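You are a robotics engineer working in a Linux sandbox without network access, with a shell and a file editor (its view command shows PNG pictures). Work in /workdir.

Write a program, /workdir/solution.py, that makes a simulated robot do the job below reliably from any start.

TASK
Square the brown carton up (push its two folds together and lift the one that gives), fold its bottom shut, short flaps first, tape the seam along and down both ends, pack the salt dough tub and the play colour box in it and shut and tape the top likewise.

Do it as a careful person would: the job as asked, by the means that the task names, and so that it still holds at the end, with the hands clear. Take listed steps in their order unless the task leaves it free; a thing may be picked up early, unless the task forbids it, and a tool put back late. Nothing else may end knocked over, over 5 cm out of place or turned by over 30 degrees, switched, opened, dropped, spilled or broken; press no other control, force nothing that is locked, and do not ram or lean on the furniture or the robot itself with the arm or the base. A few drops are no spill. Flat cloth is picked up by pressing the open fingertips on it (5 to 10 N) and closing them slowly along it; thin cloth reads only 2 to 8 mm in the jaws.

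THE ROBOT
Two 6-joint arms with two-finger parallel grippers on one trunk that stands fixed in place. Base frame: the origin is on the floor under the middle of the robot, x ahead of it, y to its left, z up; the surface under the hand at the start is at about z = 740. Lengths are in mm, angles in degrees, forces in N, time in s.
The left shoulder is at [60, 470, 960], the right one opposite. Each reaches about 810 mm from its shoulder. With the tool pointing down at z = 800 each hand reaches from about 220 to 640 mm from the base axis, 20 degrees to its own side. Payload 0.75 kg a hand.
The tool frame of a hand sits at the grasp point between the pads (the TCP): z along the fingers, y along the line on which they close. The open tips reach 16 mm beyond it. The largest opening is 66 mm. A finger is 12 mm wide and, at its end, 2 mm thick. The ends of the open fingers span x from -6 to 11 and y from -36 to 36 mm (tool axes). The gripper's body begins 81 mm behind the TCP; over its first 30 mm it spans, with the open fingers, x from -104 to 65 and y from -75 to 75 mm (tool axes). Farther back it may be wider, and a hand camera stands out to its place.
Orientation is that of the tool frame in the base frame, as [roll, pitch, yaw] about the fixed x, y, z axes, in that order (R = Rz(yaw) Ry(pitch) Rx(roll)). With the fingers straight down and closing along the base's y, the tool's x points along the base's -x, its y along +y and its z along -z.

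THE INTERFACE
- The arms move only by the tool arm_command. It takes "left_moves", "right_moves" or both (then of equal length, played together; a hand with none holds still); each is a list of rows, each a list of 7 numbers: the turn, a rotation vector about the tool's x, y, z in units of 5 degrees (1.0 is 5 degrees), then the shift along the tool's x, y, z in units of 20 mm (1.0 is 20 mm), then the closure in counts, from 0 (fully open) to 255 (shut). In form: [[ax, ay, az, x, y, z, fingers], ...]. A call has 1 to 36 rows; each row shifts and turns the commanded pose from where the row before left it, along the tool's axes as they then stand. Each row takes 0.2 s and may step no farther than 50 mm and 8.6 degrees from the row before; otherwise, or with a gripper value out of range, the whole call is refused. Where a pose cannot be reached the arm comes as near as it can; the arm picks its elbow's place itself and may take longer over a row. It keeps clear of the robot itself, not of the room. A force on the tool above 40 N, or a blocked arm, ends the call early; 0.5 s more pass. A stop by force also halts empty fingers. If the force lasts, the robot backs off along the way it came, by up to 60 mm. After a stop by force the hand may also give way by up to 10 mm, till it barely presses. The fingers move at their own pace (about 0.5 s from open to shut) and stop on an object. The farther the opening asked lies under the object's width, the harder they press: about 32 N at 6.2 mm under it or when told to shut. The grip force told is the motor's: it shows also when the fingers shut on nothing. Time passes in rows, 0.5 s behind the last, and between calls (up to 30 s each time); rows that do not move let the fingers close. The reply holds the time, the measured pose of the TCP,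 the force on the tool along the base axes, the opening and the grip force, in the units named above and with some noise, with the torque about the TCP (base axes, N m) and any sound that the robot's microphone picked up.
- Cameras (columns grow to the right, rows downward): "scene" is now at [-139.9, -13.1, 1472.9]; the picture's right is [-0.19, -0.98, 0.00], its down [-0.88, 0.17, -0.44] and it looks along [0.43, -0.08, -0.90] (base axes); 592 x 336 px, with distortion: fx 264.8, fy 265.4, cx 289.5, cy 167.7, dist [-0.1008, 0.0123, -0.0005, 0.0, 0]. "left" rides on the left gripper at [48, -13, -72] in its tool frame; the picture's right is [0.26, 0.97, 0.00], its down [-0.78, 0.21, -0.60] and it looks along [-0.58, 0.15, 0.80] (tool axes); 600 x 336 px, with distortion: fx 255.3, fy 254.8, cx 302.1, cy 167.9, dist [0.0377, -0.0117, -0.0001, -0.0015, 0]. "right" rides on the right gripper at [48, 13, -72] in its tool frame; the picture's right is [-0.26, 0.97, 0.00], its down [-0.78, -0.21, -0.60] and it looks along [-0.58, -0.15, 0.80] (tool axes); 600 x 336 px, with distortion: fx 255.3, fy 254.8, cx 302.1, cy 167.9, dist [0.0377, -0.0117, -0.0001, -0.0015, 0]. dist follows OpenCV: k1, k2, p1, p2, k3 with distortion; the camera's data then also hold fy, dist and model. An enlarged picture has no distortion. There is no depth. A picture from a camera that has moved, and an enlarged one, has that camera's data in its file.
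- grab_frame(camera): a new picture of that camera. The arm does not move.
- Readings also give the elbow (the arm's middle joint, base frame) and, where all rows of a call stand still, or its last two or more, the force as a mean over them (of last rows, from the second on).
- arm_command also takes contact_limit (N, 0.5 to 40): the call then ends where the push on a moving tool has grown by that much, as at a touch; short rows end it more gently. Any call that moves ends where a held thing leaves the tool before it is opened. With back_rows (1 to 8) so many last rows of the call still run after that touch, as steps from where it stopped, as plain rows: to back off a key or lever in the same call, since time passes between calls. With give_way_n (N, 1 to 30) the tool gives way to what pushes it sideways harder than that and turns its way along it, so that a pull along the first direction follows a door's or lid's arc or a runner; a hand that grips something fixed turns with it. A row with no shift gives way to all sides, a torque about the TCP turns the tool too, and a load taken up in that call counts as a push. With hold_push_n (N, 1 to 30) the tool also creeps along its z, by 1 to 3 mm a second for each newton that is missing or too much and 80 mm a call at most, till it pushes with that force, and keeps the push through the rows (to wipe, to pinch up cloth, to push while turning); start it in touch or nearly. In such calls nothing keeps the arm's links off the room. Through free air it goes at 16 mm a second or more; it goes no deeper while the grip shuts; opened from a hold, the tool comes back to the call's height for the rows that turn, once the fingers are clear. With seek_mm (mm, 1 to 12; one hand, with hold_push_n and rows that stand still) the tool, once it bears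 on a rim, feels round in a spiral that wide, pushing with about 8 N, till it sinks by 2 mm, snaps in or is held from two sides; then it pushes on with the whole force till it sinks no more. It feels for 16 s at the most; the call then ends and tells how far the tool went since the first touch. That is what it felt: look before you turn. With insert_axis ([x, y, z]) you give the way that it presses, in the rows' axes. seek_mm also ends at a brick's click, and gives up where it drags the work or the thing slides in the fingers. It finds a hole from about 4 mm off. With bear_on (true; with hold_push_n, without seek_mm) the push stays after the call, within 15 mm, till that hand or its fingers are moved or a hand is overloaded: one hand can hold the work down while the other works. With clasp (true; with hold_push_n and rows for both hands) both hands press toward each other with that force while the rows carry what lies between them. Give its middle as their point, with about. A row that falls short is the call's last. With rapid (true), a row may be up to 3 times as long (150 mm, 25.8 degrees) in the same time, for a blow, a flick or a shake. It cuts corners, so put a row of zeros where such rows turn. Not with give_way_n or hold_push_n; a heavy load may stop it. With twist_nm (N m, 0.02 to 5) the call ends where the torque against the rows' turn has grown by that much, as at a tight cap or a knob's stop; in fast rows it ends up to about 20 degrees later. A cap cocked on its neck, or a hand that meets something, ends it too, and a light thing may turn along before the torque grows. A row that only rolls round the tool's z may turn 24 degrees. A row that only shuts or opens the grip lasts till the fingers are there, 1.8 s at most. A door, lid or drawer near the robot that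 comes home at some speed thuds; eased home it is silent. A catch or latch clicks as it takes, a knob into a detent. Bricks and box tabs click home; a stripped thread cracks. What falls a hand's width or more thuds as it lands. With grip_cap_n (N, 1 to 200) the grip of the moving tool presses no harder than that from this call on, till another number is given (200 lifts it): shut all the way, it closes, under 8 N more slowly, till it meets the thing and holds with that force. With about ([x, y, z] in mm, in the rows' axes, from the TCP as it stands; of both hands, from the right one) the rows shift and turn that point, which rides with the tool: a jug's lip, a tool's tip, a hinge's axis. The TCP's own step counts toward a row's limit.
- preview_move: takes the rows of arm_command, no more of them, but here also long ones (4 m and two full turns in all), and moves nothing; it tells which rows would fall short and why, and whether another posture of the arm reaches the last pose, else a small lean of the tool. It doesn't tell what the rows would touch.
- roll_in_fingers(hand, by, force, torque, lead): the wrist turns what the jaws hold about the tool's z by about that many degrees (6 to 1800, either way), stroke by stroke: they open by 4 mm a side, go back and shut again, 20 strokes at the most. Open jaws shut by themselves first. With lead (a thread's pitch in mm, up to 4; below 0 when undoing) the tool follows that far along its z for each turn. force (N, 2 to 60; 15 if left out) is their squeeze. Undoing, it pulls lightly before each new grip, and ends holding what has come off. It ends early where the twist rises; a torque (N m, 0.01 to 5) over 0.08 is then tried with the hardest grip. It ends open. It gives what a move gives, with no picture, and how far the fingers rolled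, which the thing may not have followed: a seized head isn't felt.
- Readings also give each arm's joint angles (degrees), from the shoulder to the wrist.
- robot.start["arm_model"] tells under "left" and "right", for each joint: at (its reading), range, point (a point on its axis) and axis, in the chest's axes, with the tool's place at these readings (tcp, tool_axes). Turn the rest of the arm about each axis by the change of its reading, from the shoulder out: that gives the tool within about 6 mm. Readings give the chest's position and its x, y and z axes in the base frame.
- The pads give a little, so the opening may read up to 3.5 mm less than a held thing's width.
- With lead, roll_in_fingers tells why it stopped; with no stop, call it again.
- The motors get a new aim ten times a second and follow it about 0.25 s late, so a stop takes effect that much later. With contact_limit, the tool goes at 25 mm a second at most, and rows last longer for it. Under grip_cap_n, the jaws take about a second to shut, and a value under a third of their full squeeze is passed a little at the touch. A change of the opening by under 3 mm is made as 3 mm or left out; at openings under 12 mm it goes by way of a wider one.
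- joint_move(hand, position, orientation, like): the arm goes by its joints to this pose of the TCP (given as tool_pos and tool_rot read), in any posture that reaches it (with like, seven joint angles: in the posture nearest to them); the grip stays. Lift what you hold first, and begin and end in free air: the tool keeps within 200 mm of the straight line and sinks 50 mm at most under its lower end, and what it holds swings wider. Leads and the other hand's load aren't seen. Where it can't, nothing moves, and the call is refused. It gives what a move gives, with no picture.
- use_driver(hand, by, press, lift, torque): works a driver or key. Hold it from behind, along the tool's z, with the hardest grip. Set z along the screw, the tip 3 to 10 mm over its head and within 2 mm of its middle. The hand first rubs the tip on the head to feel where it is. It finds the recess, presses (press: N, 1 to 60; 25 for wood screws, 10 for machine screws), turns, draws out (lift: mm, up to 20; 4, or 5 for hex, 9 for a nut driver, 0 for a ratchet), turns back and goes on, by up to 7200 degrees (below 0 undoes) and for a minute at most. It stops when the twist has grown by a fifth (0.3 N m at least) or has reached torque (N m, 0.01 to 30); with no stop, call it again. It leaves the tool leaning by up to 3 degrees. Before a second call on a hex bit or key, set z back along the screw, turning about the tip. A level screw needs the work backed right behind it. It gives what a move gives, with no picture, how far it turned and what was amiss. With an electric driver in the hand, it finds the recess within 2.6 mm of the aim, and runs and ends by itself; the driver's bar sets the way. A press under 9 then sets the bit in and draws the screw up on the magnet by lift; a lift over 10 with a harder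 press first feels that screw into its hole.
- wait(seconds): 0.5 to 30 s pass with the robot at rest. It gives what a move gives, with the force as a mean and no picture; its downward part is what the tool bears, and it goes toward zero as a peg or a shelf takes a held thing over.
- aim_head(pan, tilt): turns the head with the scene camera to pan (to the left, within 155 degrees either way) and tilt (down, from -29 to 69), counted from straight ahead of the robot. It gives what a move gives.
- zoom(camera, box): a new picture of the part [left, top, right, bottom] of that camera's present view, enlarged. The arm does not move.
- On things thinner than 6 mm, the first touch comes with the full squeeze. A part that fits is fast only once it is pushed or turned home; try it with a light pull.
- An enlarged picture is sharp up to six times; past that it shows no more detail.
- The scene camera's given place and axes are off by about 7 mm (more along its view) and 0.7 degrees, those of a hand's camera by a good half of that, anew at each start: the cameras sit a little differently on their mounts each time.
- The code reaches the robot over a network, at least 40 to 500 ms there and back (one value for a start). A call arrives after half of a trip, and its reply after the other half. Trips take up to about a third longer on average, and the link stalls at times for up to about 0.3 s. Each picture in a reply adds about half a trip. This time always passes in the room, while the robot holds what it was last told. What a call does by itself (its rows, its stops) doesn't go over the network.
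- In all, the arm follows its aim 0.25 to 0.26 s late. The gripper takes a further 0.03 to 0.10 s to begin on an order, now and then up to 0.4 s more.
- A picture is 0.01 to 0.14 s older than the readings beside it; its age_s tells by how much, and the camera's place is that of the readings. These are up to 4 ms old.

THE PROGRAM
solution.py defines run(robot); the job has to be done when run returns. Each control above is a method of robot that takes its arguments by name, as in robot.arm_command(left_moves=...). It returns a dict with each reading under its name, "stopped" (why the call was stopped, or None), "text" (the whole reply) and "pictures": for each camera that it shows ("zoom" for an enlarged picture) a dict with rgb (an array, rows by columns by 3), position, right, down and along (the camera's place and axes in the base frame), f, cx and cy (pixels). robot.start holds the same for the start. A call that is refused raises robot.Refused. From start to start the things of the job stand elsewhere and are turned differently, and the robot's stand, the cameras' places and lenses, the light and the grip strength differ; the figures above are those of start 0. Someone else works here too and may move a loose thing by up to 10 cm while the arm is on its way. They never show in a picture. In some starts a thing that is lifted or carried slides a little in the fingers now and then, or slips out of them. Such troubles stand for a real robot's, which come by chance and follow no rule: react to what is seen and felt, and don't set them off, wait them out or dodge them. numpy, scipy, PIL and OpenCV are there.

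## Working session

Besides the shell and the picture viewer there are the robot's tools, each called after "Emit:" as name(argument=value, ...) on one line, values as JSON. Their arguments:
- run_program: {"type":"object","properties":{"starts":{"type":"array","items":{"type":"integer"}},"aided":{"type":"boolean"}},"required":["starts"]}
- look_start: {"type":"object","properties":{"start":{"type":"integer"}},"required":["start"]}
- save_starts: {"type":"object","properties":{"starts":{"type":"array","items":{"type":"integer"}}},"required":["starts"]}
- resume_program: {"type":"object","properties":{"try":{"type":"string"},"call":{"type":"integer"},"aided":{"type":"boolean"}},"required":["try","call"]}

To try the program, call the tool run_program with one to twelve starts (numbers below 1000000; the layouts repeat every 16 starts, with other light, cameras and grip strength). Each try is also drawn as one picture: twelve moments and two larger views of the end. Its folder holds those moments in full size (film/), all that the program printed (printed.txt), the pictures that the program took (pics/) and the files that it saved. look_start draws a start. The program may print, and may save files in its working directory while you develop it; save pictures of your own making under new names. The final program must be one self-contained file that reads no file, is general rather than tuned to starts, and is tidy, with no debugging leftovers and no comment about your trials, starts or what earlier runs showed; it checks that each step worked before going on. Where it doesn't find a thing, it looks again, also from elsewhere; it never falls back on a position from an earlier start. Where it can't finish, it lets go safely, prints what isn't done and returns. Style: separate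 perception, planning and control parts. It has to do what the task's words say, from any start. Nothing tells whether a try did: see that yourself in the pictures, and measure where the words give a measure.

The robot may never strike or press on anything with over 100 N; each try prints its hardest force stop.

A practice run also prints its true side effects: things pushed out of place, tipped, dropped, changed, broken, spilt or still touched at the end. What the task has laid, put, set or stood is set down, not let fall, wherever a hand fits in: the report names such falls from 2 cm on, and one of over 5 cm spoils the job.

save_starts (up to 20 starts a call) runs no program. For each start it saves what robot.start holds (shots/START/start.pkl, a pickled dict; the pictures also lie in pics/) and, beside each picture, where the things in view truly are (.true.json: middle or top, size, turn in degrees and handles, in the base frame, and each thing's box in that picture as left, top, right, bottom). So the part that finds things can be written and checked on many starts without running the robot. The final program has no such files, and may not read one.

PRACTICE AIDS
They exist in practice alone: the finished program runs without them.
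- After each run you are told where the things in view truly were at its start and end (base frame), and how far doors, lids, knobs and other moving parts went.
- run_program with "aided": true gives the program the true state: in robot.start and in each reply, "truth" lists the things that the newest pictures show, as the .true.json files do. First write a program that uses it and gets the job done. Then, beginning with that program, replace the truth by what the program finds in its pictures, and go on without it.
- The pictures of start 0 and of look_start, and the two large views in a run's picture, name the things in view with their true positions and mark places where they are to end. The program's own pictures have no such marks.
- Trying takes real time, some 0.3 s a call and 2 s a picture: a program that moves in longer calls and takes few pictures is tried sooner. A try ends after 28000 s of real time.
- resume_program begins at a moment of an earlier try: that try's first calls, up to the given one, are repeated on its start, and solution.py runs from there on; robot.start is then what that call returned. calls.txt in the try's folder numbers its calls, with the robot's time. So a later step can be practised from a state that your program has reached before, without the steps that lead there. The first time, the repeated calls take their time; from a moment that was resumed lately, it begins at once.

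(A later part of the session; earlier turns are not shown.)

View /workdir/view/m.png

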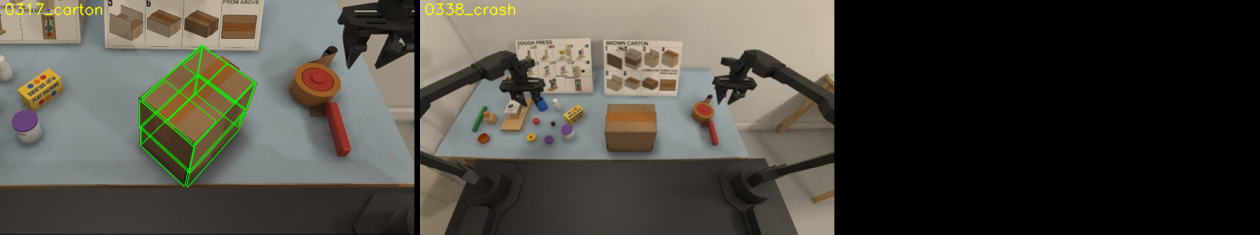

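```bash
cd /workdir; wc -l src/*.py; cat src/a_base.py src/d_things.py
```

```text
  170 src/a_base.py
  188 src/b_control.py
  140 src/c_calibration.py
   82 src/d_things.py
  273 src/e_sight.py
  331 src/g_plan.py
  549 src/h_job.py
   12 src/z_run.py
 1745 total
"""Square up a flat carton, shut and tape its bottom, pack it, shut and tape its top."""
from copy import copy
from itertools import combinations, product

import cv2
import numpy as np
from scipy.optimize import least_squares, minimize
from scipy.sparse import coo_matrix
from scipy.sparse.csgraph import connected_components
from scipy.spatial.transform import Rotation

# ======================================================================== geometry

X, Y, Z = np.eye(3)
HANDS = ('left', 'right')


class Failed(Exception):
    """A step did not work and cannot be made good."""


def vec(*values):
    return np.array(values, float)


def unit(v):
    v = np.asarray(v, float)
    return v / np.linalg.norm(v)


def sind(a):
    return np.sin(np.radians(a))


def cosd(a):
    return np.cos(np.radians(a))


def wrap(angle, period=360.0):
    return (angle + period / 2) % period - period / 2


def turn(rotvec):
    """Rotation matrix of a rotation vector given in degrees."""
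    return Rotation.from_rotvec(np.radians(np.asarray(rotvec, float))).as_matrix()


def rotvec(R):
    return np.degrees(Rotation.from_matrix(R).as_rotvec())


def frame(z, y):
    """Orientation whose z axis is z and whose y axis is as near to y as can be."""
    z = unit(z)
    y = unit(np.asarray(y, float) - z * np.dot(y, z))
    return np.column_stack([np.cross(y, z), y, z])


class Pose:
    """A rigid placement: position p in mm and orientation R."""

    def __init__(self, p=(0, 0, 0), R=np.eye(3)):
        self.p, self.R = np.array(p, float), np.array(R, float)

    def __call__(self, *local):
        return self.p + self.R @ np.ravel(local)

    def __mul__(self, other):
        return Pose(self(other.p), self.R @ other.R)

    def __add__(self, shift):
        return Pose(self.p + np.asarray(shift, float), self.R)

    def __sub__(self, shift):
        return self + -np.asarray(shift, float)

    def inverse(self):
        return Pose(-self.R.T @ self.p, self.R.T)

    def turned(self, rotation, centre):
        R = turn(rotation)
        return Pose(centre + R @ (self.p - centre), R @ self.R)

    def toward(self, other, share):
        return Pose(self.p + (other.p - self.p) * share,
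                    self.R @ turn(rotvec(self.R.T @ other.R) * share))


DOWN = frame(-Z, Y)
TIP, OUTER, INNER = vec(0, 0, 16), vec(0, -33, 16), vec(8, 33, 16)


def at(point, R, local=TIP):
    """The tool pose that puts a point of the tool at a point of the room."""
    return Pose(np.asarray(point, float) - R @ np.asarray(local, float), R)


# ======================================================================== arm model

SHOULDER = {'left': vec(60, 470, 960), 'right': vec(60, -470, 960)}
UPPER_ARM, FOREARM, HAND, ELBOW_BEND = 305.9, 300.0, 199.7, 11.23
MIRROR = {'left': vec(-1, 1, 1, -1, 1, -1), 'right': np.ones(6)}
JOINT_LOW = vec(-175, -104, 2, -175, -105, -175)
JOINT_HIGH = vec(175, 70, 178, 175, 126, 175)
STIFFNESS = vec(85, 300, 250, 200, 200, 15) * np.pi / 180
PLAY_FIXED, PLAY_PER_LEVER = vec(0.32, 0.19, 0.55, 0.2, 0.15, 0.36), vec(0, 1.55, 0, 0, 0, 0)
SAG_PER_LEVER = vec(0, 3.05, 2.0, 4.8, 2.0, 0)
MASS_SHARES = np.array([[0, 0.35, 0, 0, 0, 0], [0, 0.25, 0.5, 0, 0, 0], [0, 0.4, 0.5, 1, 1, 0]])


def about_z(a):
    c, s = cosd(a), sind(a)
    return np.array([[c, -s, 0], [s, c, 0], [0, 0, 1]])


def about_y(a):
    c, s = cosd(a), sind(a)
    return np.array([[c, 0, s], [0, 1, 0], [-s, 0, c]])


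def forward(hand, q):
    """Tool pose, joint axes and a point on each axis at the joint angles q."""
    waist = about_z(q[0])
    upper = waist @ about_y(q[1])
    fore = upper @ about_y(q[2])
    rolled = fore @ about_z(q[3])
    pitched = rolled @ about_y(q[4])
    tool = pitched @ about_z(q[5])
    base = SHOULDER[hand]
    elbow = base + upper @ vec(sind(ELBOW_BEND), 0, cosd(ELBOW_BEND)) * UPPER_ARM
    wrist = elbow + fore[:, 2] * FOREARM
    axes = np.array([Z, waist[:, 1], waist[:, 1], fore[:, 2], rolled[:, 1], tool[:, 2]])
    return Pose(wrist + tool[:, 2] * HAND, tool), axes, np.array([base, base, elbow, wrist, wrist, wrist])


def inverse(hand, pose, near=None):
    """Joint angles for a tool pose, in the wrist posture nearest to near; None if out of reach."""
    w = pose.p - pose.R[:, 2] * HAND - SHOULDER[hand]
    cos_elbow = (w @ w - UPPER_ARM ** 2 - FOREARM ** 2) / (2 * UPPER_ARM * FOREARM)
    if abs(cos_elbow) > 1:
        return None
    elbow = np.degrees(np.arccos(cos_elbow))
    waist = np.degrees(np.arctan2(w[1], w[0]))
    shoulder = np.degrees(np.arctan2(np.hypot(w[0], w[1]), w[2])
                          - np.arctan2(FOREARM * sind(elbow), UPPER_ARM + FOREARM * cosd(elbow))) - ELBOW_BEND
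    M = (about_z(waist) @ about_y(shoulder + elbow + ELBOW_BEND)).T @ pose.R
    roll, pitch, spin = np.degrees([np.arctan2(M[1, 2], M[0, 2]), np.arccos(np.clip(M[2, 2], -1, 1)),
                                    np.arctan2(M[2, 1], -M[2, 0])])
    q = vec(waist, shoulder, elbow + ELBOW_BEND, roll, pitch, spin)
    if near is None:
        return q
    flipped = vec(*q[:3], wrap(roll + 180), -pitch, wrap(spin + 180))
    return min((q, flipped), key=lambda c: np.abs(wrap(c - near)).sum())


def joint_margin(hand, pose, near=None):
    """Degrees left to the nearest joint limit or to the stretched elbow; below zero if out of reach."""
    q = inverse(hand, pose, near)
    if q is None:
        return -99.0
    return min((q - JOINT_LOW).min(), (JOINT_HIGH - q).min(), q[2] - ELBOW_BEND - 8)


def yielding(hand, q, push):
    """How far each joint trails its command: by load when the tool exerts push, and by friction."""
    pose, axes, points = forward(hand, q)
    moment = lambda place, force: np.einsum('ij,ij->i', axes, np.cross((place - points) / 1000, force))
    masses = points[2], points[3], points[3] + pose.R[:, 2] * 100
    lever = sum(share * moment(place, -Z) for share, place in zip(MASS_SHARES, masses))
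    return moment(pose.p, push) / STIFFNESS - SAG_PER_LEVER * lever, PLAY_FIXED + PLAY_PER_LEVER * np.abs(lever)


# ======================================================================== the things' shapes

TABLE = 740.0
LENGTH, WIDTH, HEIGHT, FLAP, BOARD = 200.0, 140.0, 96.0, 70.0, 3.5
LONG_CREASE, SHORT_CREASE = 380.0, 260.0
TUB_RADIUS, TUB_HEIGHT, BOX_SIZE = 28.0, 63.0, vec(95, 45, 50)
ROLLER, ROLLER_RADIUS = vec(141.5, -50.5, 0), 12.0


def block(low, high):
    return np.array([[x, y, z] for x in (low[0], high[0]) for y in (low[1], high[1]) for z in (low[2], high[2])], float)


def cylinder(x, y, radius, low, high):
    return np.array([[x + radius * cosd(a), y + radius * sind(a), z] for a in range(0, 360, 15) for z in (low, high)])


def placed(pose, solids):
    return [solid @ pose.R.T + pose.p for solid in solids]


def upright(x, y, yaw=0.0, z=TABLE):
    return Pose((x, y, z), about_z(yaw))


def heading(pose):
    return np.degrees(np.arctan2(pose.R[1, 0], pose.R[0, 0]))


class Thing:
    """A thing that lies on the table: its body, and the coloured parts that it is known by."""

    def __init__(self, name, body, colours, marks, anchor, symmetry, zone, printed=False):
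        self.name, self.body, self.colours, self.marks = name, body, colours, marks or body
        self.anchor, self.symmetry, self.zone, self.printed = vec(*anchor), symmetry, zone, printed


TUB = Thing('salt dough tub', [cylinder(0, 0, TUB_RADIUS, 0, TUB_HEIGHT)], ['purple'],
            [cylinder(0, 0, TUB_RADIUS, TUB_HEIGHT - 9, TUB_HEIGHT)], (0, 0, 60), None, 'left')
BOX = Thing('play colour box', [block(BOX_SIZE * (-0.5, -0.5, 0), BOX_SIZE * (0.5, 0.5, 1))], ['yellow'],
            None, (0, 0, 28), 180, 'left', printed=True)
FLAT_CARTON = Thing('brown carton', [block((-118, -240, 3), (118, 100, 9))], ['card'], None, (0, -70, 6), 180, 'middle')
GUN_MIDDLE, GUN_WEIGHT = 29.0, 4.5
GUN_HANDLE, GUN_TOE = vec(-50, -18, 0), vec(150, -18, -29)
GUN_RED = [block((-154, -28, -16), (-31, -8, 16)), cylinder(35, 10, 35.5, 25, 28)]
GUN_ROLL = [cylinder(35, 10, 52, -24, 26)]
GUN_TAPE = [np.vstack([cylinder(*ROLLER[:2], ROLLER_RADIUS, -24, 24), [(80, 35, -24), (80, 35, 24)]])]
GUN_NOSE = [block((80, -63, -29), (154, -26, 25))]
GUN = Thing('tape gun', placed(Pose(GUN_MIDDLE * Z), GUN_RED + GUN_ROLL + GUN_NOSE), ['red'],
            placed(Pose(GUN_MIDDLE * Z), GUN_RED), (-93, -18, 33), 360, 'right')


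def lying_tube(angle):
    """The carton on its front wall, its side walls raised by angle, in the flat carton's frame."""
    up, out = vec(0, -cosd(angle), sind(angle)), vec(0, sind(angle), cosd(angle)) * BOARD
    left, right = vec(0, LENGTH / 2, BOARD), vec(0, -LENGTH / 2, BOARD)
    section = [left - BOARD * Z, left + out, right - BOARD * Z, right - out]
    section += [point + WIDTH * up for point in (left + BOARD * Z, left + out, right + BOARD * Z, right - out)]
    return [np.array([point + x * X for point in section for x in (-HEIGHT / 2 - FLAP, HEIGHT / 2 + FLAP)])]


OPEN_END, SHUT_END = (0, 0), (90, 90)


def carton_parts(upper, lower, skew=0.0):
    """The standing carton's walls and flaps about its middle; upper and lower are the short and the long flaps' angles."""
    parts = []
    for yaw in (0, 90, 180, 270):
        long = yaw % 180 > 0
        out, half, crease = (WIDTH / 2, LENGTH / 2, HEIGHT / 2 + 1) if long else (LENGTH / 2, WIDTH / 2, HEIGHT / 2 - 3)
        side = [block((out, -half - 1, -crease), (out + BOARD, half + 1, crease))]
        for end, angles in ((1, upper), (-1, lower)):
            flap = block((0, 3 - half, 0), (BOARD, half - 3, FLAP)) @ about_y(-angles[long]).T
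            side.append((flap + (out, 0, crease)) * (1, 1, end))
        parts += [part @ about_z(yaw).T for part in side]
    return [part + np.outer(part[:, 1], X) * sind(skew) for part in parts]


LID, RIM = HEIGHT / 2 + 3, HEIGHT / 2 + 1 + FLAP
HALF_SIZE = vec(LENGTH / 2 + BOARD, WIDTH / 2 + BOARD, LID)
```

```bash
cd /workdir; cat src/b_control.py src/z_run.py
```

```text
# ======================================================================== control

OPEN, SHUT = 0, 255
RESTING_FORCE, SINKING_FORCE = vec(0, 0, -1.7), 4.5


def closure(opening):
    return int(SHUT * (1 - opening / 66))


class Arm:
    """What the program knows of one arm: its aim, its command and the play in its joints."""

    def __init__(self, hand, reading):
        self.hand, self.zero = hand, np.zeros(6)
        self.read(reading)
        self.closure, self.push = OPEN if self.opening > 60 else SHUT, np.zeros(3)
        self.rebase()

    def read(self, reading):
        get = lambda name: np.array(reading[f'{self.hand}_{name}'], float)
        told = Pose(get('tool_pos'), Rotation.from_euler('xyz', get('tool_rot'), degrees=True).as_matrix())
        self.force, self.opening = get('wrist_force'), float(get('opening'))
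        self.q = get('joint angles')[[0, 1, 3, 4, 5, 6]] * MIRROR[self.hand] + self.zero
        self.pose = forward(self.hand, self.q)[0] * self.told(self.q).inverse() * told

    def told(self, q):
        """The pose that the motors tell, and must be told, when the joints truly stand at q."""
        return forward(self.hand, q - self.zero)[0]

    def felt_command(self):
        """Where the command must stand, to judge by the measured pose and the motors' force."""
        q = self.measured_joints()
        return self.told(q + yielding(self.hand, q, RESTING_FORCE - self.force)[0])

    def measured_joints(self):
        q = inverse(self.hand, self.pose, self.q)
        return self.q if q is None else q

    def rebase(self, command=None):
        """Aim at the measured pose, after the robot has set its command by itself."""
        self.aim, self.q_aim, self.trim = self.pose, self.measured_joints(), np.zeros(6)
        self.command, self.unsure = command or self.felt_command(), command is None
        lead, friction = yielding(self.hand, self.q_aim, self.push)
        q = inverse(self.hand, self.command, self.q_aim)
        self.play = np.zeros(6) if q is None else np.clip(wrap(q + self.zero - self.q_aim - lead) / friction, -1, 1)

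    def row_to(self, aim):
        """One row that brings the tool to aim, allowing for load and friction in the joints."""
        q = inverse(self.hand, aim, self.q_aim)
        if q is None:
            raise Failed(f'the {self.hand} hand cannot reach {aim.p.round()}')
        self.play = np.clip(self.play + wrap(q - self.q_aim) / 0.15, -1, 1)
        self.aim, self.q_aim = aim, q
        lead, friction = yielding(self.hand, q, self.push)
        return self.row(self.told(q + lead + friction * self.play + self.trim))

    def row(self, command):
        """The row that takes the command there, or as far that way as a row may go."""
        step = self.command.inverse() * command
        shift, spin = step.p, rotvec(step.R)
        shift = shift * min(1, 49.5 / max(np.linalg.norm(shift), 1e-9))
        spin = spin * min(1, 8.5 / max(np.linalg.norm(spin), 1e-9))
        self.command = self.command * Pose(shift, turn(spin))
        return [*map(float, spin / 5), *map(float, shift / 20), int(self.closure)]

    def point(self, local=TIP):
        return self.pose(local)


class Rig:
    """The robot's two arms and its cameras."""

    def __init__(self, robot):
        self.robot = robot
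        self.arms = {hand: Arm(hand, robot.start) for hand in HANDS}
        self.left, self.right = self.arms['left'], self.arms['right']
        self.reply = self.readings = robot.start

    def call(self, name, **arguments):
        self.reply = getattr(self.robot, name)(**arguments)
        if 'left_tool_pos' in self.reply:
            self.readings = self.reply
            for arm in self.arms.values():
                arm.read(self.reply)
        return self.reply

    def set_zeros(self, calibration):
        for hand, arm in self.arms.items():
            arm.zero = calibration.joints(hand)
            arm.read(self.readings)
            arm.rebase(arm.command)

    def swing(self, arm, pose):
        """Go to a pose by the joints, through free air."""
        q = inverse(arm.hand, pose)
        if q is None:
            raise Failed(f'the {arm.hand} hand cannot reach {pose.p.round()}')
        command = arm.told(q + yielding(arm.hand, q, arm.push)[0])
        self.call('joint_move', hand=arm.hand, position=command.p.tolist(),
                  orientation=Rotation.from_matrix(command.R).as_euler('xyz', degrees=True).tolist(),
                  like=np.insert(q * MIRROR[arm.hand], 2, 0).tolist())
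        arm.rebase(None if self.reply['stopped'] else command)

    def move(self, paths, step=30.0, spin=6.0, ease=True, **options):
        """Lead one arm or both through lists of poses, in step with each other. True unless stopped."""
        paths = {arm: [path] if isinstance(path, Pose) else list(path) for arm, path in paths.items()}
        legs = max(len(path) for path in paths.values())
        last = {arm: arm.aim for arm in paths}
        moments = []
        for leg in range(legs):
            goal = {arm: path[min(leg, len(path) - 1)] for arm, path in paths.items()}
            length = max(max(np.linalg.norm(goal[arm].p - last[arm].p) / step,
                             np.linalg.norm(rotvec(last[arm].R.T @ goal[arm].R)) / spin) for arm in paths)
            count = max(1, int(np.ceil(length - 1e-6)))
            shares = list(np.arange(1, count + 1) / count)
            if ease and leg == legs - 1 and length * step / count > 12:
                shares.insert(-1, 1 - 0.2 / count)
            moments += [{arm: last[arm].toward(goal[arm], share) for arm in paths} for share in shares]
            last = goal
        return all(self.play(moments[i:i + 36], **options) for i in range(0, len(moments), 36))

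    def travel(self, goals, **options):
        """Go straight to far poses, each wrist turning the way round that its joints allow."""
        paths = {}
        for arm, goal in goals.items():
            q = inverse(arm.hand, goal)
            if q is None:
                raise Failed(f'the {arm.hand} hand cannot reach {goal.p.round()}')
            paths[arm] = [at(arm.aim(TIP) + (goal(TIP) - arm.aim(TIP)) * share,
                             forward(arm.hand, arm.q_aim + (q - arm.q_aim) * share)[0].R) for share in (1 / 3, 2 / 3, 1)]
        return self.move(paths, **options)

    def play(self, moments, **options):
        """Send one call's worth of aims. True unless the call ended early or fell short."""
        rows = {f'{arm.hand}_moves': [arm.row_to(moment[arm]) for moment in moments] for arm in moments[0]}
        reply = self.call('arm_command', **rows, **options)
        short = [arm for arm in moments[0] if f'{arm.hand} hand out of reach' in reply['text']]
        for arm in self.arms.values() if reply['stopped'] and "row's line" not in reply['stopped'] else ():
            arm.rebase()
        for arm in moments[0] if reply['stopped'] else short:
            arm.rebase()
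        return not reply['stopped'] and not short

    def resync(self, arm):
        """In free air, tell the arm its command anew if a stop has left that uncertain."""
        if arm.unsure:
            self.swing(arm, arm.aim)

    def settle(self, *arms, within=1.5, tries=3):
        """Trim the joints till the tool rests where it is aimed."""
        for _ in range(tries):
            off = [arm for arm in arms if np.linalg.norm(arm.point() - arm.aim(TIP)) > within]
            if not off:
                break
            for arm in off:
                error = wrap(arm.q_aim - arm.measured_joints())
                wrong = np.abs(error) > 0.07
                back = wrong & (error * arm.play < 0)
                arm.trim += np.where(wrong, error, 0)
                arm.play = np.where(back, np.sign(error) * 0.7, arm.play)
            self.play([{arm: arm.aim for arm in off}])

    def grip(self, arm, closure, **options):
        arm.closure = closure
        self.call('arm_command', **{f'{arm.hand}_moves': [[0, 0, 0, 0, 0, 0, int(closure)]]}, **options)
        return arm.opening

    def press(self, arm, push):
        """Stand still and exert this force."""
        arm.push = np.array(push, float)
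        return self.move({arm: [arm.aim, arm.aim]})

    def touch(self, arm, depth, force=3.5):
        """Sink straight down, by depth at the most, till the tool meets something. True if it did."""
        friction_to_come = max(0.0, SINKING_FORCE - arm.push[2] - arm.force[2])
        rows = [arm.row(arm.command - 4 * Z) for _ in range(int(np.ceil(depth / 4)))]
        stopped = self.call('arm_command', **{f'{arm.hand}_moves': rows}, contact_limit=force + friction_to_come)['stopped']
        if not stopped:
            arm.rebase(arm.command)
        elif "row's line" in stopped:
            arm.rebase(arm.command + (arm.felt_command().p - arm.command.p) * Z)
        else:
            arm.rebase()
        arm.unsure = True
        return bool(stopped)


def run(robot):
    job = Job(robot)
    steps = job.steps()
    for done, (_, step) in enumerate(steps):
        try:
            step()
        except (Failed, robot.Refused) as trouble:
            print(f'Stopped: {trouble}. Not done: ' + '; '.join(name for name, _ in steps[done:]) + '.')
            return
    print('The carton is packed, and taped at the bottom and the top.')
```

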